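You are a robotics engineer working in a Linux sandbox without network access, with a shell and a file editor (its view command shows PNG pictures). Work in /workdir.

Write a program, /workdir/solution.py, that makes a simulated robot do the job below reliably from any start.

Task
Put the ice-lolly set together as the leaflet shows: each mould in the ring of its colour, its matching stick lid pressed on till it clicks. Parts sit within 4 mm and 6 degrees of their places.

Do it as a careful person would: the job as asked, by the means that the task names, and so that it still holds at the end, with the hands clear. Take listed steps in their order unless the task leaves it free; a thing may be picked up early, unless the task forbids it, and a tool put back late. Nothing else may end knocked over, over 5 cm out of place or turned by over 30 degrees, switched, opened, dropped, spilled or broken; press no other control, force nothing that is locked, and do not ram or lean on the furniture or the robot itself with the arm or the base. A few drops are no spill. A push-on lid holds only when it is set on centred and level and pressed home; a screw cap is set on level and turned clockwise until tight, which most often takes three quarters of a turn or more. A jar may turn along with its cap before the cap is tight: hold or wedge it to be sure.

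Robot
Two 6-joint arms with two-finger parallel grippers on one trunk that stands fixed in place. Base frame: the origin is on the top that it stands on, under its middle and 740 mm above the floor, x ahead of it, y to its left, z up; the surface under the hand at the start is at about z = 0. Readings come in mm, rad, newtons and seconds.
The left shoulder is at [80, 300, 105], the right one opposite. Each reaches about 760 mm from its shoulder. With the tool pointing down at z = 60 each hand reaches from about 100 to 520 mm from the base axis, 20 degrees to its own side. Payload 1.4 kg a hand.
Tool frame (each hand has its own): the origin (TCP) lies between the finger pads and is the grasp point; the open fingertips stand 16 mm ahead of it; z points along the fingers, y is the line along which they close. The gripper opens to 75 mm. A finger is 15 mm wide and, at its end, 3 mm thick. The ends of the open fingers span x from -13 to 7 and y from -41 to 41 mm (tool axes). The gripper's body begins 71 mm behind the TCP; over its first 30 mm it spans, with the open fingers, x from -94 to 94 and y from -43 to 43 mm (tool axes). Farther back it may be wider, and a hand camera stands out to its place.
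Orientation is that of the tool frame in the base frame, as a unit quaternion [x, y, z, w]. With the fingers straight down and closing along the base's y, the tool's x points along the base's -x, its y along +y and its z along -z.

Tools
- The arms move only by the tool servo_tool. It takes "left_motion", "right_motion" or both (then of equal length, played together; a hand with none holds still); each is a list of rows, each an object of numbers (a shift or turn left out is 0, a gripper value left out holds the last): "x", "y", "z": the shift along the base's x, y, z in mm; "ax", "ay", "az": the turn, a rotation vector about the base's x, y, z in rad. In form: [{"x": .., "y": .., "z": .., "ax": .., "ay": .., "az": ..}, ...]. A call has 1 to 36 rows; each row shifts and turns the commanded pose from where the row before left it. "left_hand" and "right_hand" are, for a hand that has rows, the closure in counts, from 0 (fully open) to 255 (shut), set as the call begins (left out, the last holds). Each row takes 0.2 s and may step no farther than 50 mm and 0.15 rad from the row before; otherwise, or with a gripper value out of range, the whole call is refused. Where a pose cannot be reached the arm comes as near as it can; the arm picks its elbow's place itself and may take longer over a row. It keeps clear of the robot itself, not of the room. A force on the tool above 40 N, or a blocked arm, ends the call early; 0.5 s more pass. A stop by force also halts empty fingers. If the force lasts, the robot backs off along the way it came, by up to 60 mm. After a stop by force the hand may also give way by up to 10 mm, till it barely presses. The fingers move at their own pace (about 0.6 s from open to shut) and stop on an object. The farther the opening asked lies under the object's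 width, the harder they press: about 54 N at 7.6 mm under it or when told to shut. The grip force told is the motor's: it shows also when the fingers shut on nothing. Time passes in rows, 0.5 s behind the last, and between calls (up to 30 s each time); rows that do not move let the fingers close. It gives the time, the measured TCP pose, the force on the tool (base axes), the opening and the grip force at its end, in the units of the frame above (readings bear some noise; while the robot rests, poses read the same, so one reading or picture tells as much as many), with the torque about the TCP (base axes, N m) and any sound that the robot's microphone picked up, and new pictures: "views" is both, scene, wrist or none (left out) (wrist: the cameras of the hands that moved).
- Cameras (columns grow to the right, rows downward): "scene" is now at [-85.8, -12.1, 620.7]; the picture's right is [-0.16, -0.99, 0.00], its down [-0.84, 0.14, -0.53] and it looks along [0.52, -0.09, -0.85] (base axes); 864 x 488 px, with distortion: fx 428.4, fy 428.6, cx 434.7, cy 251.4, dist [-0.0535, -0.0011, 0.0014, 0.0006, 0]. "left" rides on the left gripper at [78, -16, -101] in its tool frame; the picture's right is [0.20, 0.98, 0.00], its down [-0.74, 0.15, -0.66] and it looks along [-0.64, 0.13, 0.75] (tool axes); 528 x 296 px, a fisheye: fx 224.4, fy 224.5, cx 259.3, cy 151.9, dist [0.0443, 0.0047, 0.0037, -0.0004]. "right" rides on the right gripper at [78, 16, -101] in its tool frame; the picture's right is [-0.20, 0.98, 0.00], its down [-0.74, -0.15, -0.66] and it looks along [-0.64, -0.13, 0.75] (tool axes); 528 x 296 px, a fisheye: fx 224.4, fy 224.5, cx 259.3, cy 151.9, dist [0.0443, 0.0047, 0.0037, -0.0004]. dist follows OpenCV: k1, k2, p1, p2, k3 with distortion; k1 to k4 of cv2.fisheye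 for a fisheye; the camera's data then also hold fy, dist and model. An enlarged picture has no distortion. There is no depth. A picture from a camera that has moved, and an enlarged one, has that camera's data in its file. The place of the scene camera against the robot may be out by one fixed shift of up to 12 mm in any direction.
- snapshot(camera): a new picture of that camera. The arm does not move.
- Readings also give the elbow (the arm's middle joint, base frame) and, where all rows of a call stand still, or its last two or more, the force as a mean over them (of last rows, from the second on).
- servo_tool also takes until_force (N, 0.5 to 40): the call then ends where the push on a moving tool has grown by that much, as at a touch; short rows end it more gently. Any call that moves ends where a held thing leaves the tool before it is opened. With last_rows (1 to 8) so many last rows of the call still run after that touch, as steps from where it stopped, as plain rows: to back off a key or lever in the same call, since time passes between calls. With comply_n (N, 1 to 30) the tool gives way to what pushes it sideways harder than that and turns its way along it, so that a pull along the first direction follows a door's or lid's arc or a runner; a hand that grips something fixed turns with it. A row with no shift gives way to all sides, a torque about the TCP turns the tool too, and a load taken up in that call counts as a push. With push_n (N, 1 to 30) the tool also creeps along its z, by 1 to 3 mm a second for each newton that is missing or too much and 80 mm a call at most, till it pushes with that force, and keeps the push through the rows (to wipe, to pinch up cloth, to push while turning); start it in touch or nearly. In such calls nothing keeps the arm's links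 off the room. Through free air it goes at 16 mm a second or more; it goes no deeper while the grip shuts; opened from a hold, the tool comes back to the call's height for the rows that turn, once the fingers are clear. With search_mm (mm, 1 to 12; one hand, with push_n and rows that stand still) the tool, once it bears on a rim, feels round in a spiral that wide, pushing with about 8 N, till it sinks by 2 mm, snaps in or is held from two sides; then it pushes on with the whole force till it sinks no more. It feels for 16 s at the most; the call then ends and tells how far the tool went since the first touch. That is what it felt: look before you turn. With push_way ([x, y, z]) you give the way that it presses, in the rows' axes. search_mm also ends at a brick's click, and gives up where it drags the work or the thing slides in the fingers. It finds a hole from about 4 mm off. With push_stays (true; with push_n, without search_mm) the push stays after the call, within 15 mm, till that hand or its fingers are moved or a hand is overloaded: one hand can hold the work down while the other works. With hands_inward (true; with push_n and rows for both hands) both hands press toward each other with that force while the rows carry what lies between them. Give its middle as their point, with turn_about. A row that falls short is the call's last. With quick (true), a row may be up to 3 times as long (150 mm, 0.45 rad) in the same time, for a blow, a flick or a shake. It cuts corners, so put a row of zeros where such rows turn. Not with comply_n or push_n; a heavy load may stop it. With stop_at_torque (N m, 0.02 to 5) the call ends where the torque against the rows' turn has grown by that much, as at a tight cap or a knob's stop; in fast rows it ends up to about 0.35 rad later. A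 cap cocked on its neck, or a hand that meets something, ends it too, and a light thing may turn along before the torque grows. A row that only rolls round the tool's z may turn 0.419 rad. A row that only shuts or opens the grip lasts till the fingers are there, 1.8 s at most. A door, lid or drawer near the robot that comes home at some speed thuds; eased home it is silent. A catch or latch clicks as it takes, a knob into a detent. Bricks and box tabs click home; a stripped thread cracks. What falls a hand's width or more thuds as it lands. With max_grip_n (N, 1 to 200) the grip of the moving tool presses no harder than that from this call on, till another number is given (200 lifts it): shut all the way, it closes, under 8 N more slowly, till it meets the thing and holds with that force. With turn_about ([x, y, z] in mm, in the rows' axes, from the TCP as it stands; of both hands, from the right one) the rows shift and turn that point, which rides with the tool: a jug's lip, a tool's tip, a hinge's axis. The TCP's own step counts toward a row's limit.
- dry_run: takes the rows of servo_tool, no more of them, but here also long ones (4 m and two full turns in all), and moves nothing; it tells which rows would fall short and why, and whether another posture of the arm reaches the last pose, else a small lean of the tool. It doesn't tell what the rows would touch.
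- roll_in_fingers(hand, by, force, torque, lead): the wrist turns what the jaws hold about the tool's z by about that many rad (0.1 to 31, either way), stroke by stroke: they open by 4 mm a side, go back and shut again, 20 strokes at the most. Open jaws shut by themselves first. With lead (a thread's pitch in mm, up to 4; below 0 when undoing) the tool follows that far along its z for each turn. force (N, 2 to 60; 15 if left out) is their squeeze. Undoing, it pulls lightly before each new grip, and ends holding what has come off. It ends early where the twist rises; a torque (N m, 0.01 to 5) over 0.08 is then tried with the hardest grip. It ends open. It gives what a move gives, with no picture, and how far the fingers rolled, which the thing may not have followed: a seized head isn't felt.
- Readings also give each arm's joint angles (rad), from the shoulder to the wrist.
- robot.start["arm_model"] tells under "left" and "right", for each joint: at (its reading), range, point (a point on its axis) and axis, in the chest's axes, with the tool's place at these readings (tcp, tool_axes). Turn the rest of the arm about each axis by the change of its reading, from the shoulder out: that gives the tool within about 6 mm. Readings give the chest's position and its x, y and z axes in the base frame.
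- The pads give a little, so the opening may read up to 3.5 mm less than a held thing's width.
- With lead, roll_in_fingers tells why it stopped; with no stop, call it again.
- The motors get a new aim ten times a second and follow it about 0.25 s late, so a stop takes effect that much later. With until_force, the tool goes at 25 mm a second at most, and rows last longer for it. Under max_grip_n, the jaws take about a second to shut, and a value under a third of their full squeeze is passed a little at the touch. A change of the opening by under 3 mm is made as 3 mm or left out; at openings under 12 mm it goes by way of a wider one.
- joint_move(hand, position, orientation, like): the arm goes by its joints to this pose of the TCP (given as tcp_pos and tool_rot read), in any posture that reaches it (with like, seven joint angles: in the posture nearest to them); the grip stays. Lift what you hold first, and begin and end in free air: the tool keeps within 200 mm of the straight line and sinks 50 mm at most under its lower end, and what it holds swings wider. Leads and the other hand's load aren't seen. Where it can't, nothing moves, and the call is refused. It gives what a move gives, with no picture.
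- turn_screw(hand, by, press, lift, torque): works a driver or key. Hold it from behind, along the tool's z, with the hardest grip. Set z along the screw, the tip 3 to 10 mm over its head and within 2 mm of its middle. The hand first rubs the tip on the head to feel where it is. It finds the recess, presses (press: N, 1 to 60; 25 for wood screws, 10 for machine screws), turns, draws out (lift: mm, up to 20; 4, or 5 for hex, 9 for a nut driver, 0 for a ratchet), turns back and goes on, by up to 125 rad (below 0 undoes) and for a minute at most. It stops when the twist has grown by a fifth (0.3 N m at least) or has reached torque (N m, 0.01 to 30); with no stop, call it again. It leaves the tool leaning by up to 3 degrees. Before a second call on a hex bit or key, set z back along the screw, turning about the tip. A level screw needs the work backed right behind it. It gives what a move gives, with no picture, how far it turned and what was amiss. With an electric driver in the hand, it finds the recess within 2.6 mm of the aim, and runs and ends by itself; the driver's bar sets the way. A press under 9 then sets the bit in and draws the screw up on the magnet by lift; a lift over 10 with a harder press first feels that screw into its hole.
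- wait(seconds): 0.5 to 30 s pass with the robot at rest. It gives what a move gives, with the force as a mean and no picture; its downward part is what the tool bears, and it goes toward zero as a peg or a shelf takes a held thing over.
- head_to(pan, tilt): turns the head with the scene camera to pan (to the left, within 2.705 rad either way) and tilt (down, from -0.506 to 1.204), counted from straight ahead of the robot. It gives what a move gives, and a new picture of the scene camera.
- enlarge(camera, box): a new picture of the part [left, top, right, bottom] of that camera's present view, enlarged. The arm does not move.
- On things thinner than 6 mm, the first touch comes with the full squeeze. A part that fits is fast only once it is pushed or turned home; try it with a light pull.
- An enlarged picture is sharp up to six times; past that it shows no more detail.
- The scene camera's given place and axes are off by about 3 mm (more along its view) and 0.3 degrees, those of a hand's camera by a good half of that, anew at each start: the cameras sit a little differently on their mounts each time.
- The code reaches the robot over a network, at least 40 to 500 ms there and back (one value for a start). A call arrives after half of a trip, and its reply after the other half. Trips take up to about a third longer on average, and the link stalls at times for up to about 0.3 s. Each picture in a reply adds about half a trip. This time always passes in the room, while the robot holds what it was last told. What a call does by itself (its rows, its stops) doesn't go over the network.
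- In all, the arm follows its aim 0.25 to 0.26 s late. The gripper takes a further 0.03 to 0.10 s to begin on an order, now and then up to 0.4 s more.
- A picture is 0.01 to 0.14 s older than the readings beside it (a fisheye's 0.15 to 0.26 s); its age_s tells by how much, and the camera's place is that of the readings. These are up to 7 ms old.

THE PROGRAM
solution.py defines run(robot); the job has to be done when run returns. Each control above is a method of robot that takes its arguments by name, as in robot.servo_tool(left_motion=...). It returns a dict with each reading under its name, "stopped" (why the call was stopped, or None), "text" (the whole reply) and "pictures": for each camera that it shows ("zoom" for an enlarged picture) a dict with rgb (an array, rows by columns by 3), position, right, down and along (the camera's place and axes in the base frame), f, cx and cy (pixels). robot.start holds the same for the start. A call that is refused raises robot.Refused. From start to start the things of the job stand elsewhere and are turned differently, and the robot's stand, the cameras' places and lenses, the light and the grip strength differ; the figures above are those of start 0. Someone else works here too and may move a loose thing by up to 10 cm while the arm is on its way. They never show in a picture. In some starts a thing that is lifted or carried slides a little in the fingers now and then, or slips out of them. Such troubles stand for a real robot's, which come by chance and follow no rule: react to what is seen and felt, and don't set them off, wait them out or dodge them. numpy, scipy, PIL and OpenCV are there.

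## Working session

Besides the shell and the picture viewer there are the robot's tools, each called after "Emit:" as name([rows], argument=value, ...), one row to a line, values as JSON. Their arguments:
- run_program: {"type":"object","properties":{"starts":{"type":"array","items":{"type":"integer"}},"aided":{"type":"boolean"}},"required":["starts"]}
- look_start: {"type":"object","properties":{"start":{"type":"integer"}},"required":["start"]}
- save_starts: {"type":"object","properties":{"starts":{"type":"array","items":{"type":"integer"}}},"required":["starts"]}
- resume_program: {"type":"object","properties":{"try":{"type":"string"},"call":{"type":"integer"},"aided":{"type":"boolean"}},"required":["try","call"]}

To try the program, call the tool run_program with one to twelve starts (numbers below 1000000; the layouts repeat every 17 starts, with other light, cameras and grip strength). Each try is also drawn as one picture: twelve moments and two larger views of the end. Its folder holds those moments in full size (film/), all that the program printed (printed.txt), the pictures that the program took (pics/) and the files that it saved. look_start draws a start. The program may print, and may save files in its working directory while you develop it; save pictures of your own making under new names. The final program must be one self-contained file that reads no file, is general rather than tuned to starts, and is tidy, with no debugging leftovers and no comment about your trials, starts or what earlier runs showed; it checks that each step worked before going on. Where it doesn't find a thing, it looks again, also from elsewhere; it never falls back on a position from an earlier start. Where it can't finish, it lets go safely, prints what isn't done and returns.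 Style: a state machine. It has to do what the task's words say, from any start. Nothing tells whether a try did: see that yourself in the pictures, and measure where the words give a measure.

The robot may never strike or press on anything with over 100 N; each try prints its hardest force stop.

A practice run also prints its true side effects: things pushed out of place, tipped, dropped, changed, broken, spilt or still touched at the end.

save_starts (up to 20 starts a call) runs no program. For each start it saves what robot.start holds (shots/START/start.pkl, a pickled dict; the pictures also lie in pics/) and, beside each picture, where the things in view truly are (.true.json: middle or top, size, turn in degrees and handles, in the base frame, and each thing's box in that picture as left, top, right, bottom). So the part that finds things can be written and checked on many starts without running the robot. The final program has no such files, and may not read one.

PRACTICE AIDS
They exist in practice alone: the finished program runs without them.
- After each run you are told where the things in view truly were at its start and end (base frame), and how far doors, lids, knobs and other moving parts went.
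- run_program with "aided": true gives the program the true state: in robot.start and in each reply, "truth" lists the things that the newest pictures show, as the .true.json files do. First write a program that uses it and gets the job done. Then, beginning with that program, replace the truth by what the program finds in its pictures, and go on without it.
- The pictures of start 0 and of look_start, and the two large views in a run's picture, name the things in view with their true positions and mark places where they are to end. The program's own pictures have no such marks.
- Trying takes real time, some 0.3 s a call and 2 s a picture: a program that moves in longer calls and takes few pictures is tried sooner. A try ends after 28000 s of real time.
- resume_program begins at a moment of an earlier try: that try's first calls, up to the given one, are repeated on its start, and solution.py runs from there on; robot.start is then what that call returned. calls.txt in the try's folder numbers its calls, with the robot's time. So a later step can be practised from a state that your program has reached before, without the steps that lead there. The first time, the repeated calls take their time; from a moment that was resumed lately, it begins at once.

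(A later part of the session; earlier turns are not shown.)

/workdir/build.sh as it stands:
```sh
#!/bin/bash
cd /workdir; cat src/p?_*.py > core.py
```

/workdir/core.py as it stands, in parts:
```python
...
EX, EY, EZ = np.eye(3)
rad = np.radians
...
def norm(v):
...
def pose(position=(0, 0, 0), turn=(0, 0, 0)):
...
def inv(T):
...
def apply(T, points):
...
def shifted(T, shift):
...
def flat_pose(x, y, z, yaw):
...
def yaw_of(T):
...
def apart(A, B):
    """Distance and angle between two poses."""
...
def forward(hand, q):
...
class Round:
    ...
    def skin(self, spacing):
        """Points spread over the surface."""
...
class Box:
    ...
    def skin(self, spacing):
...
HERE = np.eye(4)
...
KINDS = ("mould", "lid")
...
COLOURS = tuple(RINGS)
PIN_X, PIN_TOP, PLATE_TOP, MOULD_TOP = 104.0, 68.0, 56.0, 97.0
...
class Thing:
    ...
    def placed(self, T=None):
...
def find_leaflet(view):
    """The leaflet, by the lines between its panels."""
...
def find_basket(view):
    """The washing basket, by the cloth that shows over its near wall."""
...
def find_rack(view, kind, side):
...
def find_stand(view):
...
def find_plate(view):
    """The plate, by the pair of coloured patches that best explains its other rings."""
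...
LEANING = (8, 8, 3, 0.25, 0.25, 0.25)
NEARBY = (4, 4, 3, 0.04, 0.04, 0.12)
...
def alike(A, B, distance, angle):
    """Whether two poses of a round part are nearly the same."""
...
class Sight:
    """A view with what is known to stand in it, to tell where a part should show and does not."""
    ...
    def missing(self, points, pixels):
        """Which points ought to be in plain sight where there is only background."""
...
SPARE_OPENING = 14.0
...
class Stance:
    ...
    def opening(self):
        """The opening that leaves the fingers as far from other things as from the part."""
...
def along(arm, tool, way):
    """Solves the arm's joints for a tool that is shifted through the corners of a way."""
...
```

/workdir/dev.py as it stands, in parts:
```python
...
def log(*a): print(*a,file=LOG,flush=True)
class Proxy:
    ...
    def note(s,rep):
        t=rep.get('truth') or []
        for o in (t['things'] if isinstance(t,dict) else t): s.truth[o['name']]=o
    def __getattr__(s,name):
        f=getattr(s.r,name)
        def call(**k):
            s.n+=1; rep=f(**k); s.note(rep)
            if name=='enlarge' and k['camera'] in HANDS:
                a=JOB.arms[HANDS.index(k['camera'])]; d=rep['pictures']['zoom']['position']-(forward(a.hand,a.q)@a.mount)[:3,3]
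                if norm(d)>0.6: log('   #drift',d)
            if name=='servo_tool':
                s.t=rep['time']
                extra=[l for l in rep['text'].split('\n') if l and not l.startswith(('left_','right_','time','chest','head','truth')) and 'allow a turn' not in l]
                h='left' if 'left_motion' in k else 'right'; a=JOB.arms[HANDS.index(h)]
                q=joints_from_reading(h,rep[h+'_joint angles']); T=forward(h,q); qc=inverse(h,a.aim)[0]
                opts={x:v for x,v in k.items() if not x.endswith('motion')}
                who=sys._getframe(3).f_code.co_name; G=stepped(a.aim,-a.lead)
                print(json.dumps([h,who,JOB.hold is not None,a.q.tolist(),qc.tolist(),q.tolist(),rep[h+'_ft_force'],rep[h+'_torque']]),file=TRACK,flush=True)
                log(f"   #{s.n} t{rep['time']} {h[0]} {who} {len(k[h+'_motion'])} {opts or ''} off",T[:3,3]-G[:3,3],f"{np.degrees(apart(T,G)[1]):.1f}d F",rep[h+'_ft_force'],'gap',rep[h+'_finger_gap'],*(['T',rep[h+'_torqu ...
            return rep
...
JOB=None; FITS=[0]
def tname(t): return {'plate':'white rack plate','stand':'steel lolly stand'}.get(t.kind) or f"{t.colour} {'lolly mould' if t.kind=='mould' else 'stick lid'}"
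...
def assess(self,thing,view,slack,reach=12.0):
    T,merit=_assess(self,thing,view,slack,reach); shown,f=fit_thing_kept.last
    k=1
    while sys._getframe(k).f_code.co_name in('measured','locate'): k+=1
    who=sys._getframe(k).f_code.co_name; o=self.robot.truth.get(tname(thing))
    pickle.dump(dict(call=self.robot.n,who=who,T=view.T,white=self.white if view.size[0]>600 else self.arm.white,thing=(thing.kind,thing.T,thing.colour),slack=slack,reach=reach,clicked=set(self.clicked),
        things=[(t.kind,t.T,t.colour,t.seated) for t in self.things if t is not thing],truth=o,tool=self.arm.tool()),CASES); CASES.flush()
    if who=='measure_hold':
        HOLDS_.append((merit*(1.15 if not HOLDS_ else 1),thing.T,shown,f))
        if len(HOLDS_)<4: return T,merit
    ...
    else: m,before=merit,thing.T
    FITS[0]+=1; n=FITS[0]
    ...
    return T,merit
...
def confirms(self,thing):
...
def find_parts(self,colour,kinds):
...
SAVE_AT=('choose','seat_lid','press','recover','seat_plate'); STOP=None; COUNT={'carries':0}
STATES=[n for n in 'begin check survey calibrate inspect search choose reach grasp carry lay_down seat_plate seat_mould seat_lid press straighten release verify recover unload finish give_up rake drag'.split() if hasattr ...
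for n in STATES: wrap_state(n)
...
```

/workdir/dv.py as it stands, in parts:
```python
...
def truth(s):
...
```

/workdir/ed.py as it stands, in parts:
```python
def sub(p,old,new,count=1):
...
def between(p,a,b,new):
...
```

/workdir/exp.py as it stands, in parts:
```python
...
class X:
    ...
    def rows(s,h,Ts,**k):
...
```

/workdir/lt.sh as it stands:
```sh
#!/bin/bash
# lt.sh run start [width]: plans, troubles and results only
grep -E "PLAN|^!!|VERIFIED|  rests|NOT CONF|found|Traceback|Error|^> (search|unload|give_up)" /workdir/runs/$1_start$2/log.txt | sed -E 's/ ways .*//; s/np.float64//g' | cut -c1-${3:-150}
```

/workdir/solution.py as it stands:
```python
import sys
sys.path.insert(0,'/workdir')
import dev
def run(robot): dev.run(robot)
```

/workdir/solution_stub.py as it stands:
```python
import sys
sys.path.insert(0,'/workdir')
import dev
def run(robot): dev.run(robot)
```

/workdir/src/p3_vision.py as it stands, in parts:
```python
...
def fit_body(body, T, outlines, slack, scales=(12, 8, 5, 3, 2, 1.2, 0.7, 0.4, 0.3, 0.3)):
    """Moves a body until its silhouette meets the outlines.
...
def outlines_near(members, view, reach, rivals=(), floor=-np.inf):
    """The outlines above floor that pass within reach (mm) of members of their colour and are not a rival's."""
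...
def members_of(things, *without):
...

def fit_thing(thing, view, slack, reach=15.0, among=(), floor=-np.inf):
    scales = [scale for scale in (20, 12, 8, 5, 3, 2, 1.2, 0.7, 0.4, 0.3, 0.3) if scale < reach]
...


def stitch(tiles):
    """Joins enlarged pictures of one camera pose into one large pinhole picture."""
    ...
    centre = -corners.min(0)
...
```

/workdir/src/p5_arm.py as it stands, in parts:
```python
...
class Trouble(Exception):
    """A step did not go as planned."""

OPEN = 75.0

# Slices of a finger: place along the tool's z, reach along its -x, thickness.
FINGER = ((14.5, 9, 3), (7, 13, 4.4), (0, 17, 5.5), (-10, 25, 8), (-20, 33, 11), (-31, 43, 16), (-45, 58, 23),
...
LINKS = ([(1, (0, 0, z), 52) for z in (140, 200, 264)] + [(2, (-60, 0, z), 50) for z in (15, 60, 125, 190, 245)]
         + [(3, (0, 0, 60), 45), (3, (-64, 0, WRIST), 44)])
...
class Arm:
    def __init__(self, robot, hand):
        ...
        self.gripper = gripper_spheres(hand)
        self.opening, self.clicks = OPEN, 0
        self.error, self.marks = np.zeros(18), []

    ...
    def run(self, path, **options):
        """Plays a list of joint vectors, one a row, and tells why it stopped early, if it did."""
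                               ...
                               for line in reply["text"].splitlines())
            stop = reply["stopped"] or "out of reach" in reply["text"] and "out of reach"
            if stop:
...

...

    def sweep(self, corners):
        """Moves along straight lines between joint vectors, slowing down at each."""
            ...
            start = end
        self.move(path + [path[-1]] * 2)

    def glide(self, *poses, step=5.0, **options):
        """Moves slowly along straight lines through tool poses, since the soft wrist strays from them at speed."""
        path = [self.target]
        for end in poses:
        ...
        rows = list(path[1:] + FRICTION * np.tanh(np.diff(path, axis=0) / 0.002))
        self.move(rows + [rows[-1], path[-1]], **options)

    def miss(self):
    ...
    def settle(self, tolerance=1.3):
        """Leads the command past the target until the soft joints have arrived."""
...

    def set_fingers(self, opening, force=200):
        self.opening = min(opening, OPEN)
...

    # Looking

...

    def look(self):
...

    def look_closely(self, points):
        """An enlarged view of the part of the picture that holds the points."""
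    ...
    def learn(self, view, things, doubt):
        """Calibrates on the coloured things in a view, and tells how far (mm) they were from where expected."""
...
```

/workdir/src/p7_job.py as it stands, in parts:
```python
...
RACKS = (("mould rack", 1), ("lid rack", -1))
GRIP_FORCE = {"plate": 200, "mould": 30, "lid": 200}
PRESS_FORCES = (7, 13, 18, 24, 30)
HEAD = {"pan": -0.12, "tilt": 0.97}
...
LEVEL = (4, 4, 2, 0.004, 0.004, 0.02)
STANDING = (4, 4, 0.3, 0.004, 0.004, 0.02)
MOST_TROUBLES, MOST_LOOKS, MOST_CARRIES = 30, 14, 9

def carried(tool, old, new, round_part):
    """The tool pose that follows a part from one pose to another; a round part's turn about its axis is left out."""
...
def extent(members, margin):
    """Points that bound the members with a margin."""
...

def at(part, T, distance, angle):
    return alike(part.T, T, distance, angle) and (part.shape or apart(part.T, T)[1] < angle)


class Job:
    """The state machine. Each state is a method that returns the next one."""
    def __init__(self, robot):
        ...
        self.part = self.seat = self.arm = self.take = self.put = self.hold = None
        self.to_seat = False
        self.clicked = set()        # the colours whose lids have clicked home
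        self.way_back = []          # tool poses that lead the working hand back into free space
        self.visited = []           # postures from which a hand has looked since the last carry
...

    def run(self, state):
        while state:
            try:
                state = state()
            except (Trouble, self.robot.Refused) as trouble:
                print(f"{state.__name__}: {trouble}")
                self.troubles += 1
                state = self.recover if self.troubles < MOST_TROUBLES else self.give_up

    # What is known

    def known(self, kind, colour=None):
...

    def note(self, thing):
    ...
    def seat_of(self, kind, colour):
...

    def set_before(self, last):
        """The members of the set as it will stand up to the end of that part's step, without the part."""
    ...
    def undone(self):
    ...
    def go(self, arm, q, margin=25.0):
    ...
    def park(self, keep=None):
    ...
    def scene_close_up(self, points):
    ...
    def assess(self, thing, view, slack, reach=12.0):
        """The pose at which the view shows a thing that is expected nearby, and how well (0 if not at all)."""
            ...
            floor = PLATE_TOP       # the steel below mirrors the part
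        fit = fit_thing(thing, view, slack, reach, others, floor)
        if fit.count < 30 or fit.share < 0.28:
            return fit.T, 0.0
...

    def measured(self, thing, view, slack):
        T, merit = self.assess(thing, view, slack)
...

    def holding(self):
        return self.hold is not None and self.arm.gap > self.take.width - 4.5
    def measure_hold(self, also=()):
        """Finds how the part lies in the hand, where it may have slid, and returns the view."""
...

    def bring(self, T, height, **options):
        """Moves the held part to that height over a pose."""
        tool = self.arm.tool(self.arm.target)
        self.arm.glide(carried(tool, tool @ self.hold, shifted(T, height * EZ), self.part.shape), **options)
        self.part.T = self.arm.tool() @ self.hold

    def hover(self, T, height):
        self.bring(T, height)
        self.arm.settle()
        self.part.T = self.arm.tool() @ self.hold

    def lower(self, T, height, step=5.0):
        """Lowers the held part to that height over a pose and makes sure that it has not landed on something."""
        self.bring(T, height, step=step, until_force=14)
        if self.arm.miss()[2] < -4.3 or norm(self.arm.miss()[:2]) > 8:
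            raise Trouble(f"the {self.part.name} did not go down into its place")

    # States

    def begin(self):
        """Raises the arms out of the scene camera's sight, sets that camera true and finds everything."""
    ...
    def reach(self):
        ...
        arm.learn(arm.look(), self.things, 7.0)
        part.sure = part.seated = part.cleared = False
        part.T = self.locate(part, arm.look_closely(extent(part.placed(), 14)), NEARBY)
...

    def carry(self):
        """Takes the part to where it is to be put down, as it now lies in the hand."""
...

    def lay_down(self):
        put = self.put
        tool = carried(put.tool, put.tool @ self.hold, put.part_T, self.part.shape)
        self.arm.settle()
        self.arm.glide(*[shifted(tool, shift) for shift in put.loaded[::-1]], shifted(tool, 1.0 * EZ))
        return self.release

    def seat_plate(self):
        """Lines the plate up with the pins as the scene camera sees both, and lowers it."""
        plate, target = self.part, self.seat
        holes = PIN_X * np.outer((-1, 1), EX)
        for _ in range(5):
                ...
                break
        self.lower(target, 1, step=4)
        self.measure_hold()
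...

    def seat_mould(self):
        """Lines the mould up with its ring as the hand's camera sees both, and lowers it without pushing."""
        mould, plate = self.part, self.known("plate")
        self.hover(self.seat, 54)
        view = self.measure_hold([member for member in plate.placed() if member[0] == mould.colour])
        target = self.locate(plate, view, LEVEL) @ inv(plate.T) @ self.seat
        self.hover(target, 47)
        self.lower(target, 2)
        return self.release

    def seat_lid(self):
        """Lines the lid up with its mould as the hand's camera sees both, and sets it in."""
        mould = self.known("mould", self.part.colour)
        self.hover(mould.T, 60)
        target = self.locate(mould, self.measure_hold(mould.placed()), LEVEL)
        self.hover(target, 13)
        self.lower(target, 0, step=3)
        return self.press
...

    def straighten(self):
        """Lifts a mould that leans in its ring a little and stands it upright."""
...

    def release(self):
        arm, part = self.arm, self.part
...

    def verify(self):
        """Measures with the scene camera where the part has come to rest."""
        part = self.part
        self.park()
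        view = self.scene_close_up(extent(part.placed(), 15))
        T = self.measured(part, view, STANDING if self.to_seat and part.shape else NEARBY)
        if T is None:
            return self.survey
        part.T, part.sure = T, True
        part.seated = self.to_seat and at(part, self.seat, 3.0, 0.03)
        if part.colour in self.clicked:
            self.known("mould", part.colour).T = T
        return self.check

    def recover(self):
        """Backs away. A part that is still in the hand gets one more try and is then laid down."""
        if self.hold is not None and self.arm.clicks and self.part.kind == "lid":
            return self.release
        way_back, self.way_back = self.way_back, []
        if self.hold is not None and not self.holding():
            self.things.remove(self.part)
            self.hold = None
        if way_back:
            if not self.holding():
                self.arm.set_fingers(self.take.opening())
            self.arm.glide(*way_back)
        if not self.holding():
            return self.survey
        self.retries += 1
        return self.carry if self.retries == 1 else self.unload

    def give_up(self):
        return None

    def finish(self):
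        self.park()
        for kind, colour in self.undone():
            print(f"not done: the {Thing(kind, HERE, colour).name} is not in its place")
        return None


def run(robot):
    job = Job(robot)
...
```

```bash
cd /workdir && cp solution_stub.py solution.py; grep -E "^T|^!!" runs/028_start3/log.txt | cut -c1-160
```

```text
T 17 (3, 0) ([359.0, 43.0, 72.0], 1) ([361.0, 43.0, 55.0], 0)
T 17 (-3, 0) ([360.0, 44.0, 69.0], 2) ([360.0, 44.0, 55.0], 0)
T 17 (0, 3) ([362.0, 45.0, 70.0], 1) ([362.0, 44.0, 55.0], 0)
T 17 (0, -3) ([359.0, 42.0, 71.0], 1) ([361.0, 42.0, 56.0], 6)
T 17 (2, 2) ([362.0, 42.0, 70.0], 1) ([362.0, 42.0, 55.0], 0)
T 17 (-2, -2) ([360.0, 42.0, 72.0], 2) ([361.0, 42.0, 55.0], 0)
T 17 (0, 0) ([359.0, 43.0, 70.0], 0) ([359.0, 43.0, 55.0], 0)
T 23 (3, 0) ([362.0, 41.0, 76.0], 1) ([360.0, 44.0, 56.0], 17)
T 23 (-3, 0) ([359.0, 46.0, 76.0], 1) ([361.0, 43.0, 56.0], 13)
T 23 (0, 3) ([363.0, 44.0, 77.0], 1) ([362.0, 42.0, 55.0], 0)
T 23 (0, -3) ([358.0, 42.0, 75.0], 2) ([361.0, 43.0, 56.0], 11)
T 23 (2, 2) ([362.0, 42.0, 79.0], 1) ([359.0, 44.0, 56.0], 16)
T 17 (3, 0) ([361.0, 45.0, 71.0], 1) ([362.0, 45.0, 55.0], 0)
T 17 (-3, 0) ([361.0, 42.0, 70.0], 2) ([362.0, 43.0, 55.0], 0)
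T 17 (0, 3) ([362.0, 45.0, 72.0], 2) ([363.0, 45.0, 55.0], 0)
T 17 (0, -3) ([362.0, 41.0, 72.0], 2) ([361.0, 44.0, 56.0], 8)
T 17 (2, 2) ([362.0, 46.0, 70.0], 1) ([361.0, 44.0, 56.0], 13)
T 17 (-2, -2) ([359.0, 43.0, 70.0], 1) ([360.0, 43.0, 55.0], 0)
T 17 (3, 0) ([424.0, 30.0, 71.0], 1) ([424.0, 31.0, 55.0], 0)
T 17 (-3, 0) ([422.0, 30.0, 72.0], 2) ([423.0, 31.0, 56.0], 9)
T 17 (0, 3) ([423.0, 33.0, 71.0], 2) ([424.0, 33.0, 55.0], 0)
T 17 (0, -3) ([421.0, 30.0, 73.0], 2) ([422.0, 31.0, 55.0], 0)
T 17 (2, 2) ([425.0, 29.0, 73.0], 2) ([424.0, 32.0, 55.0], 0)
T 17 (-2, -2) ([420.0, 31.0, 73.0], 2) ([422.0, 30.0, 55.0], 0)
T 17 (0, 0) ([422.0, 31.0, 70.0], 2) ([423.0, 32.0, 55.0], 0)
T 23 (3, 0) ([425.0, 29.0, 77.0], 1) ([424.0, 31.0, 56.0], 11)
T 23 (-3, 0) ([422.0, 33.0, 77.0], 2) ([424.0, 31.0, 56.0], 11)
T 23 (0, 3) ([421.0, 35.0, 77.0], 1) ([422.0, 33.0, 56.0], 10)
!! grasp Trouble('the green mould cannot be made out in the hand')
!! grasp Trouble('the right arm cannot reach that far')
!! recover Trouble('the right arm cannot reach that far')
T 17 (3, 0) ([422.0, 34.0, 72.0], 1) ([423.0, 32.0, 55.0], 0)
T 17 (-3, 0) ([425.0, 28.0, 75.0], 2) ([422.0, 34.0, 63.0], 19)
T 17 (3, 0) ([424.0, 29.0, 74.0], 2) ([424.0, 30.0, 56.0], 9)
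T 17 (-3, 0) ([421.0, 33.0, 71.0], 2) ([421.0, 33.0, 55.0], 0)
T 17 (0, 3) ([422.0, 33.0, 72.0], 2) ([422.0, 33.0, 55.0], 0)
T 17 (0, -3) ([420.0, 30.0, 72.0], 2) ([421.0, 30.0, 55.0], 0)
T 17 (2, 2) ([423.0, 30.0, 72.0], 1) ([423.0, 30.0, 55.0], 0)
T 17 (-2, -2) ([419.0, 30.0, 74.0], 2) ([423.0, 30.0, 55.0], 0)
T 17 (0, 0) ([420.0, 33.0, 71.0], 1) ([422.0, 32.0, 56.0], 9)
T 23 (3, 0) ([421.0, 31.0, 79.0], 1) ([421.0, 31.0, 55.0], 0)
T 23 (-3, 0) ([419.0, 34.0, 80.0], 1) ([421.0, 33.0, 55.0], 0)
T 23 (0, 3) ([420.0, 36.0, 76.0], 0) ([423.0, 32.0, 56.0], 15)
!! grasp Trouble('the right arm cannot reach that far')
!! recover Trouble('the right arm cannot reach that far')
!! reach Trouble('the green mould is not where it was')
!! reach Trouble('the green mould is not where it was')
!! reach Trouble('the green mould is not where it was')
!! seat_lid Trouble('the blue lid did not go down into its place')
```

```bash
cd /workdir
cat > e1.py <<'E'
from ed import *
# pivot fits
between('src/p3_vision.py','def fit_thing(','def stitch(','''def fit_thing(thing, view, slack, reach=15.0, among=(), floor=-np.inf, pivot=0.0):
    """Fits a thing near its present pose. Its slack counts from the point at height pivot on its axis."""
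    scales = [scale for scale in (20, 12, 8, 5, 3, 2, 1.2, 0.7, 0.4, 0.3, 0.3) if scale < reach]
    outlines = outlines_near(thing.placed(), view, reach, members_of(among, thing), floor)
    fit = fit_body(thing.placed(pose(-pivot * EZ)), thing.T @ pose(pivot * EZ), outlines, slack, scales)
    fit.T = fit.T @ pose(-pivot * EZ)
    return fit


''')
# arm
sub('src/p5_arm.py','''        self.opening, self.clicks = OPEN, 0
''','''        self.opening, self.clicks, self.came_by = OPEN, 0, []
''')
between('src/p5_arm.py','            stop = reply["stopped"] or','    def sweep(','''            stop = reply["stopped"] or next((words for words in MISHAPS if words in reply["text"]), None)
            if stop:
                self.target, self.lead, self.aim = self.q, np.zeros(6), forward(self.hand, self.q)
                return stop
        self.target = path[-1]
        return None

    def move(self, path, **options):
        stop = self.run(path, **options)
        if stop:
            raise Trouble(f"the {self.hand} arm was stopped: {stop}")

''')
sub('src/p5_arm.py','''        self.move(path + [path[-1]] * 2)

    def glide(self, *poses, step=5.0, **options):
        """Moves slowly along straight lines through tool poses, since the soft wrist strays from them at speed."""
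''','''        self.came_by = [self.target] + path
        self.move(path + [path[-1]] * 2)
        self.came_by = []

    def retreat(self):
        """Goes back a little along a sweep that was stopped."""
        way, self.came_by = self.came_by, []
        if way:
            self.sweep([way[max(0, np.argmin(norm(np.array(way) - self.q)) - 3)]])

    def glide(self, *poses, step=5.0, touch=None):
        """Moves slowly along straight lines through tool poses, since the soft wrist strays from them at speed.

        With touch (N), it ends where it meets that force, and tells if it did.
        """
''')
sub('src/p5_arm.py','''        self.move(rows + [rows[-1], path[-1]], **options)
''','''        stop = self.run(rows + [rows[-1], path[-1]], **({"until_force": touch} if touch else {}))
        if stop and "as was asked" not in stop:
            raise Trouble(f"the {self.hand} arm was stopped: {stop}")
        return bool(stop)
''')
between('src/p5_arm.py','    def set_fingers(','    # Looking','''    def set_fingers(self, opening):
        self.opening = min(opening, OPEN)
        self.move([self.target] * 4, **{f"{self.hand}_hand": int(round(255 * (1 - self.opening / OPEN)))})

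''')
sub('src/p5_arm.py','''OPEN = 75.0
''','''OPEN = 75.0
MISHAPS = ("out of reach", "leant on")
''')
J='src/p7_job.py'
sub(J,'GRIP_FORCE = {"plate": 200, "mould": 30, "lid": 200}\n','')
sub(J,'STANDING = (4, 4, 0.3, 0.004, 0.004, 0.02)\n','IN_RING = (0.7, 0.7, 1.0, 0.2, 0.2, 0.02)\nRING_DEPTH = 44.0       # how far under its mouth a seated mould passes through its ring\n')
between(J,'    def run(self, state):','    # What is known','''    def run(self, state):
        while state:
            try:
                state = state()
            except (Trouble, self.robot.Refused, ValueError) as trouble:
                print(f"{state.__name__}: {trouble}")
                self.troubles += 1
                beyond = self.troubles - MOST_TROUBLES
                state = self.recover if beyond < 0 else self.give_up if beyond < 3 else self.report

''')
sub(J,'''    def set_before(self, last):''','''    def in_ring(self, part):
        """Whether a mould, open or closed, is in its ring, upright or not."""
        plate = self.known("plate")
        return (bool(plate) and plate.seated and (part.kind == "mould" or part.colour in self.clicked)
                and alike(part.T, self.seat_of("mould", part.colour), 25, 0.45))

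    def set_before(self, last):''')
sub(J,'''        fit = fit_thing(thing, view, slack, reach, others, floor)
''','''        fit = fit_thing(thing, view, slack, reach, others, floor, -RING_DEPTH * (slack is IN_RING))
''')
between(J,'    def measured(self','    def holding(','''    def measured(self, thing, view, slack, reach=12.0):
        T, merit = self.assess(thing, view, slack, reach)
        return T if merit > 0 else None

    def locate(self, thing, view, slack, reach=12.0):
        T = self.measured(thing, view, slack, reach)
        if T is None:
            raise Trouble(f"the {thing.name} is not where it was")
        return T

    def ring_in(self, view):
        """The present part's seat, as the view shows the plate."""
        plate = self.known("plate")
        return self.locate(plate, view, LEVEL) @ inv(plate.T) @ self.seat

    def judge(self, part, view):
        """Measures a part in a view of the scene camera and notes if it is seated. Tells if it was made out."""
        plate, stand, upright = self.known("plate"), self.known("stand"), self.in_ring(part)
        if upright:
            T = self.measured(plate, view, LEVEL)
            plate.T = plate.T if T is None else pose(T[:3, 3] * (1, 1, 0) + PLATE_TOP * EZ, yaw_of(T) * EZ)
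            part.T = self.seat_of(part.kind, part.colour)
        T = self.measured(part, view, IN_RING, 21) if upright else self.measured(part, view, NEARBY)
        if T is None:
            return False
        if part is plate:
            part.seated = bool(stand) and at(part, self.seat_of("plate", None), T, 3.5, 0.035)
        else:
            part.seated = upright and alike(part.T, T, 4.0, rad(4.5))
        part.T, part.sure = part.T if upright and part.seated else T, True
        self.join(part)
        return True

    def join(self, part):
        """Keeps a lid that has clicked home and its mould together."""
        if part.colour in self.clicked:
            for kind in KINDS:
                other = self.known(kind, part.colour) or Thing(kind, part.T, part.colour)
                other.T, other.seated = part.T, part.seated or kind == "mould" and self.in_ring(part)
                self.note(other)

    def find_missing(self, view):
        """Finds the things that are not known, and returns the parts among them."""
        before = list(self.things)
        if not self.known("plate"):
            self.note(find_plate(view))
        plate = self.known("plate")
        if plate and plate not in before and abs(plate.T[2, 3] - PLATE_TOP) < 5 and plate.T[2, 2] > 0.998:
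            plate.seated = self.had_plate
            if plate.seated:
                self.note(Thing("stand", flat_pose(*plate.T[:2, 3], 0, yaw_of(plate.T))))
        if not self.known("stand"):
            self.note(find_stand(view))
        sight = Sight(view, self.things)
        for colour in COLOURS:
            kinds = KINDS[:1] if colour in self.clicked else KINDS
            for part in sight.find_parts(colour, [kind for kind in kinds if not self.known(kind, colour)]):
                self.note(part)
                self.join(part)
        return [thing for thing in self.things if thing not in before and thing.shape]

    def take_stock(self, view):
        """Forgets what the view contradicts and finds what is missing."""
        for thing in (find_leaflet(view), find_basket(view), *(find_rack(view, *rack) for rack in RACKS)):
            self.note(thing)
        sight = Sight(view, self.things)
        self.things[:] = [thing for thing in self.things if sight.confirms(thing)]
        for colour in self.clicked:
            if not all(self.known(kind, colour) for kind in KINDS):
                self.things[:] = [thing for thing in self.things if thing.colour != colour]
        if self.part in self.things and not self.part.sure and not self.judge(self.part, view):
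            self.things.remove(self.part)
        for part in self.find_missing(view):
            if self.in_ring(part):
                self.judge(part, view)

''')
sub(J,'''def at(part, T, distance, angle):
    return alike(part.T, T, distance, angle) and (part.shape or apart(part.T, T)[1] < angle)


''','')
sub(J,'''            part.seated = bool(stand) and at(part, self.seat_of("plate", None), T, 3.5, 0.035)
''','''            part.seated = bool(stand) and np.all(np.less(apart(self.seat_of("plate", None), T), (3.5, 0.035)))
            self.had_plate |= part.seated
''')
sub(J,'''        self.to_seat = False
''','''        self.to_seat = False
        self.had_plate = False      # the plate has been seated on the stand
''')
between(J,'    def bring(self','    # States','''    def bring(self, T, height, **options):
        """Moves the held part to that height over a pose. Tells if it touched something."""
        tool = self.arm.tool(self.arm.target)
        touched = self.arm.glide(carried(tool, tool @ self.hold, shifted(T, height * EZ), self.part.shape), **options)
        self.part.T = self.arm.tool() @ self.hold
        return touched

    def hover(self, T, height):
        self.bring(T, height)
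        self.arm.settle()
        self.part.T = self.arm.tool() @ self.hold

    def lower(self, T, height, leeway, **options):
        """Lowers the held part to that height over a pose and makes sure that it has not landed on something."""
        self.bring(T, height, **options)
        short = self.part.T[:3, 3] - T[:3, 3] - height * EZ
        if short[2] > leeway or norm(short[:2]) > 8:
            raise Trouble(f"the {self.part.name} did not go down into its place")

''')
between(J,'        part.sure = part.seated = part.cleared = False','    def carry(self','''        view = arm.look_closely(extent(part.placed(), 14))
        part.sure = part.seated = part.cleared = False
        part.T = self.locate(part, view, LEANING, 21) if self.in_ring(part) else self.locate(part, view, NEARBY)
        take.tool = carried(take.tool, take.part_T, part.T, part.shape)
        return self.grasp

    def grasp(self):
        """Takes the part and lifts it, unless it only has to be stood upright in its ring."""
        arm, part, take = self.arm, self.part, self.take
        self.way_back = [shifted(take.tool, shift) for shift in take.empty]
        self.planner.failed.append(take.tool)
        if arm.glide(*self.way_back[::-1], take.tool, touch=12):
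            raise Trouble(f"the hand met something on its way to the {part.name}")
        arm.settle()
        arm.set_fingers(0)
        if not take.width - 4.5 < arm.gap < take.width + 3.5:
            raise Trouble(f"the fingers closed to {arm.gap} mm on the {part.name}")
        arm.opening, arm.clicks, self.hold, self.way_back = take.width, 0, inv(take.tool) @ part.T, []
        if self.to_seat and self.in_ring(part):
            self.put, self.way_back = take, [shifted(take.tool, shift) for shift in take.loaded]
            return self.seat_mould
        arm.glide(*[shifted(take.tool, shift) for shift in take.loaded])
        self.measure_hold()
        self.planner.failed.pop()
        return self.carry

''')
between(J,'    def lay_down(','    def seat_plate(','''    def lay_down(self):
        arm, put = self.arm, self.put
        arm.learn(arm.look(), self.things, 7.0)
        tool = carried(put.tool, put.tool @ self.hold, put.part_T, self.part.shape)
        arm.settle()
        arm.glide(*[shifted(tool, shift) for shift in put.loaded[::-1]], shifted(tool, 0.5 * EZ), touch=7)
        if apart(arm.tool(), tool)[0] > 12:
            raise Trouble(f"the {self.part.name} met something on its way down")
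        return self.release

''')
sub(J,'self.lower(target, 1, step=4)','self.lower(target, 1, 4.3, step=4, touch=14)')
between(J,'    def seat_mould(','    def seat_lid(','''    def seat_mould(self):
        """Lines the mould up with its ring as the hand's camera sees both, and lowers it without pushing.

        Should its shoulder catch on the ring, it slides home once it is let go.
        """
        mould = self.part
        if not self.in_ring(mould):
            self.hover(self.seat, 54)
        target = self.ring_in(self.measure_hold([m for m in self.known("plate").placed() if m[0] == mould.colour]))
        self.hover(target, np.clip(mould.T[2, 3] - target[2, 3] + 5, 5, 47))
        self.lower(target, 2, 16, touch=7)
        return self.release

''')
sub(J,'self.lower(target, 0, step=3)','self.lower(target, 0, 4.3, step=3, touch=14)')
between(J,'    def straighten(','    def release(','')
between(J,'    def verify(','def run(robot)','''    def verify(self):
        """Measures with the scene camera where the part has come to rest."""
        self.park()
        return self.check if self.judge(self.part, self.scene_close_up(extent(self.part.placed(), 15))) else self.survey

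    def recover(self):
        """Backs away. A part that is still in the hand gets two more tries and is then laid down."""
        if self.hold is not None and not self.holding():
            self.things.remove(self.part)
            self.hold = None
        for arm in self.arms:
            arm.retreat()
        if self.holding() and self.part.kind == "lid" and (self.arm.clicks or self.part.colour in self.clicked):
            return self.release
        way_back, self.way_back = self.way_back, []
        if way_back:
            if not self.holding():
                self.arm.set_fingers(self.take.opening())
            self.arm.glide(*way_back)
        if not self.holding():
            return self.survey
        self.retries += 1
        return self.carry if self.retries <= 2 else self.unload if self.retries <= 4 else self.let_go

    def let_go(self):
        """Lowers the part in the hand straight down until it rests on something, and leaves it there."""
        arm, tool = self.arm, self.arm.tool()
        drop = apply(tool @ self.hold, self.part.skin())[:, 2].min()
        drops = [d for d in np.linspace(0, drop, 30) if along(arm, tool, [-d * EZ])[1].min() > 0]
        arm.glide(shifted(tool, -max(drops, default=0.0) * EZ), touch=5)
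        self.things.remove(self.part)
        self.hold = None
        arm.set_fingers(arm.gap + SPARE_OPENING)
        arm.glide(tool)
        return self.survey if self.troubles < MOST_TROUBLES else self.finish

    def give_up(self):
        return self.let_go if self.holding() else self.finish

    def finish(self):
        self.park()
        return self.report

    def report(self):
        for kind, colour in self.undone():
            print(f"not done: the {Thing(kind, HERE, colour).name} is not in its place")
        return None


''')
sub('dev.py',"straighten release verify recover unload finish give_up","release verify recover unload let_go finish give_up")
sub('dev.py',"in('measured','locate')","in('measured','locate','ring_in')")
sub('dev.py',"and 'allow a turn' not in l]","and 'allow a turn' not in l and 'so far' not in l and l!=rep['stopped']]")
sub('dev.py',"        for o in (t['things'] if isinstance(t,dict) else t): s.truth[o['name']]=o\n","""        for o in (t['things'] if isinstance(t,dict) else t):
            old=s.truth.get(o['name']); s.truth[o['name']]=o
            if old and norm(np.subtract(o['centre'],old['centre']))>6 and not (JOB and JOB.part and tname(JOB.part)==o['name'] and JOB.hold is not None): log('  MOVED',o['name'],old['centre'],'->',o['centre'],'t',o['tilt'],'call',s.n)
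""")
E
python3 e1.py && ./build.sh && python3 -c "import core" && sed -i 's/PLAN|/PLAN|MOVED|/' lt.sh && cat ed.py
```

```text
def sub(p,old,new,count=1):
    s=open(p).read()
    assert old in s,(p,old[:60])
    open(p,'w').write(s.replace(old,new,count))
def between(p,a,b,new):
    s=open(p).read(); i=s.index(a); j=s.index(b,i) if b else len(s)
    open(p,'w').write(s[:i]+new+s[j:])
```

```bash
cd /workdir && python3 - <<'E'
from ed import *
between('src/p7_job.py','        if part.colour in self.clicked:\n            for kind in KINDS:','    def find_missing','''        if part.colour in self.clicked:
            for kind, seated in (("lid", part.seated), ("mould", self.in_ring(part))):
                other = self.known(kind, part.colour) or Thing(kind, part.T, part.colour)
                other.T, other.seated = part.T, seated
                self.note(other)

''')
E
./build.sh; cat solution.py
```

```text
import sys
sys.path.insert(0,'/workdir')
import dev
def run(robot): dev.run(robot)
```

Emit:
run_program(starts=[0,1,2,4,6,7], aided=true)

```text
start 0: the program ran to its end; ended at 1037 s after 499 calls; force stops 0; side effects: none; picture: runs/029_start0/film.png
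truly, at the start (base frame, mm): steel lolly stand middle [353.0, -59.0, 34.0], turned 92.0 degrees; white rack plate middle [246.0, -367.0, 25.0], turned -111.0 degrees; green lolly mould middle [490.0, 233.0, 51.0], turned -99.0 degrees; purple lolly mould middle [415.0, 225.0, 51.0], turned -90.0 degrees; orange lolly mould middle [503.0, 124.0, 51.0], turned 50.0 degrees; yellow lolly mould middle [131.0, 140.0, 19.0], turned 90.0 degrees; red lolly mould middle [245.0, 219.0, 51.0], turned 163.0 degrees; blue lolly mould middle [498.0, 307.0, 51.0], turned -89.0 degrees; blue stick lid middle [526.0, -132.0, 24.0], turned -152.0 degrees; yellow stick lid middle [555.0, -363.0, 24.0], turned -26.0 degrees; red stick lid middle [441.0, -552.0, 24.0], turned -120.0 degrees; orange stick lid middle [414.0, -301.0, 56.0], turned -85.0 degrees; green stick lid middle [421.0, -381.0, 56.0], turned -85.0 degrees; purple stick lid middle [429.0, -460.0, 56.0], turned -85.0 degrees; left mould board middle [375.0, 225.0, 22.0], turned -90.0 degrees; small teal t-shirt middle [369.0, 449.0, 43.0], its own corners (two of the hem, then the upper outer ends) [[363.0, 514.0, 5.0], [372.0, 456.0, 5.0], [263.0, 413.0, 5.0], [444.0, 502.0, 5.0]], the middle of its top edge [347.0, 403.0, 12.0], 16% lying open
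truly, at the end (base frame, mm): steel lolly stand middle [353.0, -59.0, 34.0], turned 92.0 degrees; white rack plate middle [353.0, -59.0, 67.0], turned 91.0 degrees; green lolly mould middle [402.0, -121.0, 55.0], turned -103.0 degrees; purple lolly mould middle [397.0, 6.0, 55.0], turned -108.0 degrees; orange lolly mould middle [308.0, -61.0, 55.0], turned -46.0 degrees; yellow lolly mould middle [305.0, 4.0, 55.0], turned -167.0 degrees; red lolly mould middle [308.0, -126.0, 55.0], turned 167.0 degrees; blue lolly mould middle [400.0, -58.0, 55.0], turned -133.0 degrees; blue stick lid middle [400.0, -58.0, 89.0], turned -131.0 degrees; yellow stick lid middle [555.0, -363.0, 24.0], turned -26.0 degrees; red stick lid middle [308.0, -126.0, 89.0], turned 171.0 degrees; orange stick lid middle [308.0, -61.0, 89.0], turned -36.0 degrees; green stick lid middle [402.0, -121.0, 89.0], turned 35.0 degrees; purple stick lid middle [397.0, 6.0, 89.0], turned -9.0 degrees
calls 499 undone 1 carries 17 troubles 3 real 652s cpu 50s

start 1: the program ran to its end; ended at 1513 s after 782 calls; force stops 0; side effects: none; picture: runs/029_start1/film.png
truly, at the start (base frame, mm): steel lolly stand middle [345.0, -80.0, 34.0], turned -90.0 degrees; white rack plate middle [214.0, -420.0, 25.0], turned 96.0 degrees; green lolly mould middle [313.0, 87.0, 51.0], turned -12.0 degrees; purple lolly mould middle [415.0, 225.0, 51.0], turned -90.0 degrees; orange lolly mould middle [415.0, 145.0, 51.0], turned -90.0 degrees; yellow lolly mould middle [266.0, 187.0, 51.0], turned 157.0 degrees; red lolly mould middle [330.0, 225.0, 51.0], turned -90.0 degrees; blue lolly mould middle [497.0, 242.0, 51.0], turned 142.0 degrees; blue stick lid middle [524.0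, -21.0, 24.0], turned 42.0 degrees; yellow stick lid middle [560.0, -406.0, 24.0], turned -38.0 degrees; red stick lid middle [497.0, -465.0, 56.0], turned -90.0 degrees; orange stick lid middle [550.0, -159.0, 24.0], turned -52.0 degrees; green stick lid middle [423.0, -470.0, 30.0], turned 162.0 degrees; purple stick lid middle [553.0, -535.0, 24.0], turned -2.0 degrees; left mould board middle [375.0, 225.0, 22.0], turned -90.0 degrees; small teal t-shirt middle [369.0, 449.0, 43.0], its own corners (two of the hem, then the upper outer ends) [[363.0, 514.0, 5.0], [372.0, 456.0, 5.0], [263.0, 413.0, 5.0], [444.0, 502.0, 5.0]], the middle of its top edge [347.0, 403.0, 12.0], 16% lying open
truly, at the end (base frame, mm): steel lolly stand middle [345.0, -80.0, 34.0], turned -90.0 degrees; white rack plate middle [345.0, -79.0, 67.0], turned -90.0 degrees; green lolly mould middle [299.0, -14.0, 55.0], turned -25.0 degrees; purple lolly mould middle [300.0, -144.0, 55.0], turned -135.0 degrees; orange lolly mould middle [391.0, -80.0, 55.0], turned -128.0 degrees; yellow lolly mould middle [390.0, -145.0, 55.0], turned 133.0 degrees; red lolly mould middle [392.0, -16.0, 55.0], turned -95.0 degrees; blue lolly mould middle [301.0, -80.0, 55.0], turned 15.0 degrees; blue stick lid middle [301.0, -80.0, 89.0], turned 156.0 degrees; yellow stick lid middle [390.0, -145.0, 89.0], turned -86.0 degrees; red stick lid middle [392.0, -16.0, 89.0], turned -32.0 degrees; orange stick lid middle [391.0, -80.0, 89.0], turned 148.0 degrees; green stick lid middle [299.0, -15.0, 89.0], turned 145.0 degrees; purple stick lid middle [300.0, -144.0, 89.0], turned 161.0 degrees
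calls 782 undone 0 carries 26 troubles 12 real 1102s cpu 152s

start 2: the program ran to its end; ended at 1189 s after 624 calls; force stops 0; side effects: none; picture: runs/029_start2/film.png
truly, at the start (base frame, mm): steel lolly stand middle [299.0, -79.0, 34.0], turned 76.0 degrees; white rack plate middle [255.0, -432.0, 25.0], turned 83.0 degrees; green lolly mould middle [528.0, 210.0, 51.0], turned -115.0 degrees; purple lolly mould middle [415.0, 225.0, 51.0], turned -90.0 degrees; orange lolly mould middle [511.0, 135.0, 51.0], turned -95.0 degrees; yellow lolly mould middle [266.0, 303.0, 51.0], turned 177.0 degrees; red lolly mould middle [245.0, 218.0, 51.0], turned 81.0 degrees; blue lolly mould middle [330.0, 145.0, 51.0], turned -90.0 degrees; blue stick lid middle [554.0, -152.0, 17.0], turned -128.0 degrees; yellow stick lid middle [494.0, -377.0, 56.0], turned -90.0 degrees; red stick lid middle [552.0, -438.0, 24.0], turned -24.0 degrees; orange stick lid middle [488.0, -110.0, 24.0], turned -173.0 degrees; green stick lid middle [419.0, -378.0, 56.0], turned -90.0 degrees; purple stick lid middle [467.0, -536.0, 24.0], turned -24.0 degrees; left mould board middle [375.0, 225.0, 22.0], turned -90.0 degrees; small teal t-shirt middle [369.0, 449.0, 43.0], its own corners (two of the hem, then the upper outer ends) [[363.0, 514.0, 5.0], [372.0, 456.0, 5.0], [263.0, 413.0, 5.0], [444.0, 502.0, 5.0]], the middle of its top edge [347.0, 403.0, 12.0], 16% lying open
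truly, at the end (base frame, mm): steel lolly stand middle [299.0, -79.0, 34.0], turned 76.0 degrees; white rack plate middle [298.0, -80.0, 67.0], turned 76.0 degrees; green lolly mould middle [329.0, -154.0, 55.0], turned -173.0 degrees; purple lolly mould middle [359.0, -28.0, 55.0], turned -119.0 degrees; orange lolly mould middle [255.0, -68.0, 55.0], turned 149.0 degrees; yellow lolly mould middle [270.0, -6.0, 55.0], turned -179.0 degrees; red lolly mould middle [239.0, -130.0, 55.0], turned -29.0 degrees; blue lolly mould middle [341.0, -92.0, 55.0], turned -119.0 degrees; blue stick lid middle [341.0, -92.0, 89.0], turned -85.0 degrees; yellow stick lid middle [270.0, -6.0, 89.0], turned -17.0 degrees; red stick lid middle [552.0, -438.0, 24.0], turned -24.0 degrees; orange stick lid middle [255.0, -68.0, 89.0], turned -96.0 degrees; green stick lid middle [329.0, -154.0, 89.0], turned -2.0 degrees; purple stick lid middle [359.0, -28.0, 89.0], turned 65.0 degrees
calls 624 undone 1 carries 23 troubles 7 real 761s cpu 65s

start 4: the program ran to its end; ended at 1580 s after 824 calls; force stops 0; side effects: none; picture: runs/029_start4/film.png
truly, at the start (base frame, mm): steel lolly stand middle [376.0, -162.0, 34.0], turned -145.0 degrees; white rack plate middle [249.0, -478.0, 25.0], turned 110.0 degrees; green lolly mould middle [415.0, 205.0, 51.0], turned -90.0 degrees; purple lolly mould middle [488.0, 108.0, 51.0], turned -165.0 degrees; orange lolly mould middle [415.0, 45.0, 51.0], turned -90.0 degrees; yellow lolly mould middle [330.0, 205.0, 51.0], turned -90.0 degrees; red lolly mould middle [244.0, 202.0, 51.0], turned -163.0 degrees; blue lolly mould middle [495.0, 181.0, 51.0], turned 52.0 degrees; blue stick lid middle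 [545.0, -233.0, 24.0], turned -82.0 degrees; yellow stick lid middle [580.0, -459.0, 17.0], turned 73.0 degrees; red stick lid middle [497.0, -565.0, 56.0], turned -90.0 degrees; orange stick lid middle [422.0, -405.0, 56.0], turned -90.0 degrees; green stick lid middle [422.0, -485.0, 56.0], turned -90.0 degrees; purple stick lid middle [422.0, -565.0, 56.0], turned -90.0 degrees; small teal t-shirt middle [366.0, 349.0, 42.0], its own corners (two of the hem, then the upper outer ends) [[363.0, 414.0, 5.0], [372.0, 356.0, 5.0], [263.0, 313.0, 5.0], [444.0, 402.0, 5.0]], the middle of its top edge [346.0, 303.0, 12.0], 17% lying open; washing basket middle [355.0, 355.0, 45.0], turned 180.0 degrees
truly, at the end (base frame, mm): steel lolly stand middle [376.0, -162.0, 34.0], turned -145.0 degrees; white rack plate middle [376.0, -162.0, 67.0], turned -145.0 degrees; green lolly mould middle [403.0, -89.0, 55.0], turned -160.0 degrees; purple lolly mould middle [298.0, -161.0, 55.0], turned 140.0 degrees; orange lolly mould middle [416.0, 44.0, 51.0], turned -90.0 degrees; yellow lolly mould middle [351.0, -236.0, 55.0], turned 170.0 degrees; red lolly mould middle [455.0, -163.0, 55.0], turned 133.0 degrees; blue lolly mould middle [351.0, -125.0, 55.0], turned -10.0 degrees; blue stick lid middle [351.0, -125.0, 89.0], turned 143.0 degrees; yellow stick lid middle [351.0, -236.0, 89.0], turned -29.0 degrees; red stick lid middle [455.0, -163.0, 89.0], turned -22.0 degrees; orange stick lid middle [418.0, -403.0, 56.0], turned -90.0 degrees; green stick lid middle [402.0, -89.0, 89.0], turned -166.0 degrees; purple stick lid middle [298.0, -161.0, 89.0], turned -25.0 degrees
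calls 824 undone 2 carries 24 troubles 20 real 1219s cpu 251s

start 6: the program ran to its end; ended at 609 s after 276 calls; force stops 0; side effects: lo orange lid is still touched; picture: runs/029_start6/film.png
truly, at the start (base frame, mm): steel lolly stand middle [329.0, 45.0, 34.0], turned -26.0 degrees; white rack plate middle [269.0, -388.0, 25.0], turned -80.0 degrees; green lolly mould middle [483.0, 336.0, 51.0], turned -59.0 degrees; purple lolly mould middle [415.0, 325.0, 51.0], turned -90.0 degrees; orange lolly mould middle [515.0, 208.0, 51.0], turned 155.0 degrees; yellow lolly mould middle [257.0, 266.0, 51.0], turned 123.0 degrees; red lolly mould middle [265.0, 419.0, 51.0], turned -145.0 degrees; blue lolly mould middle [330.0, 245.0, 51.0], turned -90.0 degrees; blue stick lid middle [555.0, -106.0, 24.0], turned 81.0 degrees; yellow stick lid middle [482.0, -294.0, 56.0], turned -91.0 degrees; red stick lid middle [414.0, -521.0, 24.0], turned 132.0 degrees; orange stick lid middle [517.0, 31.0, 24.0], turned 2.0 degrees; green stick lid middle [407.0, -293.0, 56.0], turned -91.0 degrees; purple stick lid middle [404.0, -487.0, 24.0], turned -109.0 degrees; right mould board middle [360.0, -292.0, 32.0], turned -91.0 degrees; left mould board middle [375.0, 325.0, 22.0], turned -90.0 degrees
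truly, at the end (base frame, mm): steel lolly stand middle [329.0, 45.0, 34.0], turned -26.0 degrees; white rack plate middle [330.0, 45.0, 67.0], turned -25.0 degrees; green lolly mould middle [253.0, 30.0, 55.0], turned -122.0 degrees; purple lolly mould middle [369.0, -24.0, 55.0], turned -131.0 degrees; orange lolly mould middle [349.0, 86.0, 55.0], turned 169.0 degrees; yellow lolly mould middle [408.0, 58.0, 55.0], turned 143.0 degrees; red lolly mould middle [293.0, 115.0, 55.0], turned 91.0 degrees; blue lolly mould middle [310.0, 3.0, 55.0], turned -120.0 degrees; blue stick lid middle [555.0, -106.0, 24.0], turned 81.0 degrees; yellow stick lid middle [408.0, 58.0, 89.0], turned -38.0 degrees; red stick lid middle [414.0, -521.0, 24.0], turned 132.0 degrees; orange stick lid middle [188.0, 444.0, 19.0], turned -165.0 degrees; green stick lid middle [407.0, -292.0, 56.0], turned -91.0 degrees; purple stick lid middle [405.0, -487.0, 24.0], turned -109.0 degrees; washing basket middle [371.0, 556.0, 45.0], turned -179.0 degrees; small teal t-shirt middle [385.0, 551.0, 42.0], its own corners (two of the hem, then the upper outer ends) [[377.0, 615.0, 5.0], [388.0, 558.0, 5.0], [280.0, 513.0, 5.0], [459.0, 606.0, 5.0]], the middle of its top edge [364.0, 504.0, 12.0], 16% lying open
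File "/workdir/dev.py", line 17, in note
    if old and norm(np.subtract(o['centre'],old['centre']))>6 and not (JOB and JOB.part and tname(JOB.part)==o['name'] and JOB.hold is not None): log('  MOVED',o['name'],old['centre'],'->',o['centre'],'t',o['tilt'],'call',s.n)
                                                                                                                                                                                                             ~^^^^^^^^
KeyError: 'tilt'

calls 276 undone 5 carries 10 troubles 0 real 376s cpu 31s

start 7: the program ran to its end; ended at 960 s after 482 calls; force stops 0; side effects: none; picture: runs/029_start7/film.png
truly, at the start (base frame, mm): steel lolly stand middle [295.0, 58.0, 34.0], turned -11.0 degrees; white rack plate middle [278.0, -221.0, 25.0], turned -174.0 degrees; green lolly mould middle [497.0, 408.0, 51.0], turned -141.0 degrees; purple lolly mould middle [485.0, 296.0, 51.0], turned -28.0 degrees; orange lolly mould middle [504.0, 50.0, 43.0], turned 59.0 degrees; yellow lolly mould middle [240.0, 381.0, 51.0], turned 180.0 degrees; red lolly mould middle [246.0, 281.0, 51.0], turned -113.0 degrees; blue lolly mould middle [330.0, 245.0, 51.0], turned -90.0 degrees; blue stick lid middle [463.0, -30.0, 24.0], turned -107.0 degrees; yellow stick lid middle [476.0, -446.0, 24.0], turned -8.0 degrees; red stick lid middle [318.0, -420.0, 32.0], turned -128.0 degrees; orange stick lid middle [439.0, -208.0, 56.0], turned -89.0 degrees; green stick lid middle [440.0, -288.0, 56.0], turned -89.0 degrees; purple stick lid middle [606.0, -534.0, 24.0], turned 64.0 degrees; left mould board middle [375.0, 325.0, 22.0], turned -90.0 degrees; right mould board middle [393.0, -288.0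, 32.0], turned -89.0 degrees
truly, at the end (base frame, mm): steel lolly stand middle [295.0, 58.0, 34.0], turned -11.0 degrees; white rack plate middle [295.0, 57.0, 67.0], turned -11.0 degrees; green lolly mould middle [223.0, 24.0, 55.0], turned 175.0 degrees; purple lolly mould middle [349.0, -1.0, 55.0], turned -70.0 degrees; orange lolly mould middle [305.0, 103.0, 55.0], turned 127.0 degrees; yellow lolly mould middle [368.0, 90.0, 55.0], turned 57.0 degrees; red lolly mould middle [242.0, 115.0, 55.0], turned -35.0 degrees; blue lolly mould middle [286.0, 14.0, 55.0], turned -176.0 degrees; blue stick lid middle [286.0, 13.0, 89.0], turned -64.0 degrees; yellow stick lid middle [368.0, 90.0, 89.0], turned 132.0 degrees; red stick lid middle [242.0, 115.0, 89.0], turned -109.0 degrees; orange stick lid middle [305.0, 103.0, 89.0], turned -45.0 degrees; green stick lid middle [223.0, 24.0, 89.0], turned -31.0 degrees; purple stick lid middle [349.0, -1.0, 89.0], turned -87.0 degrees
calls 482 undone 0 carries 18 troubles 1 real 585s cpu 40s
```

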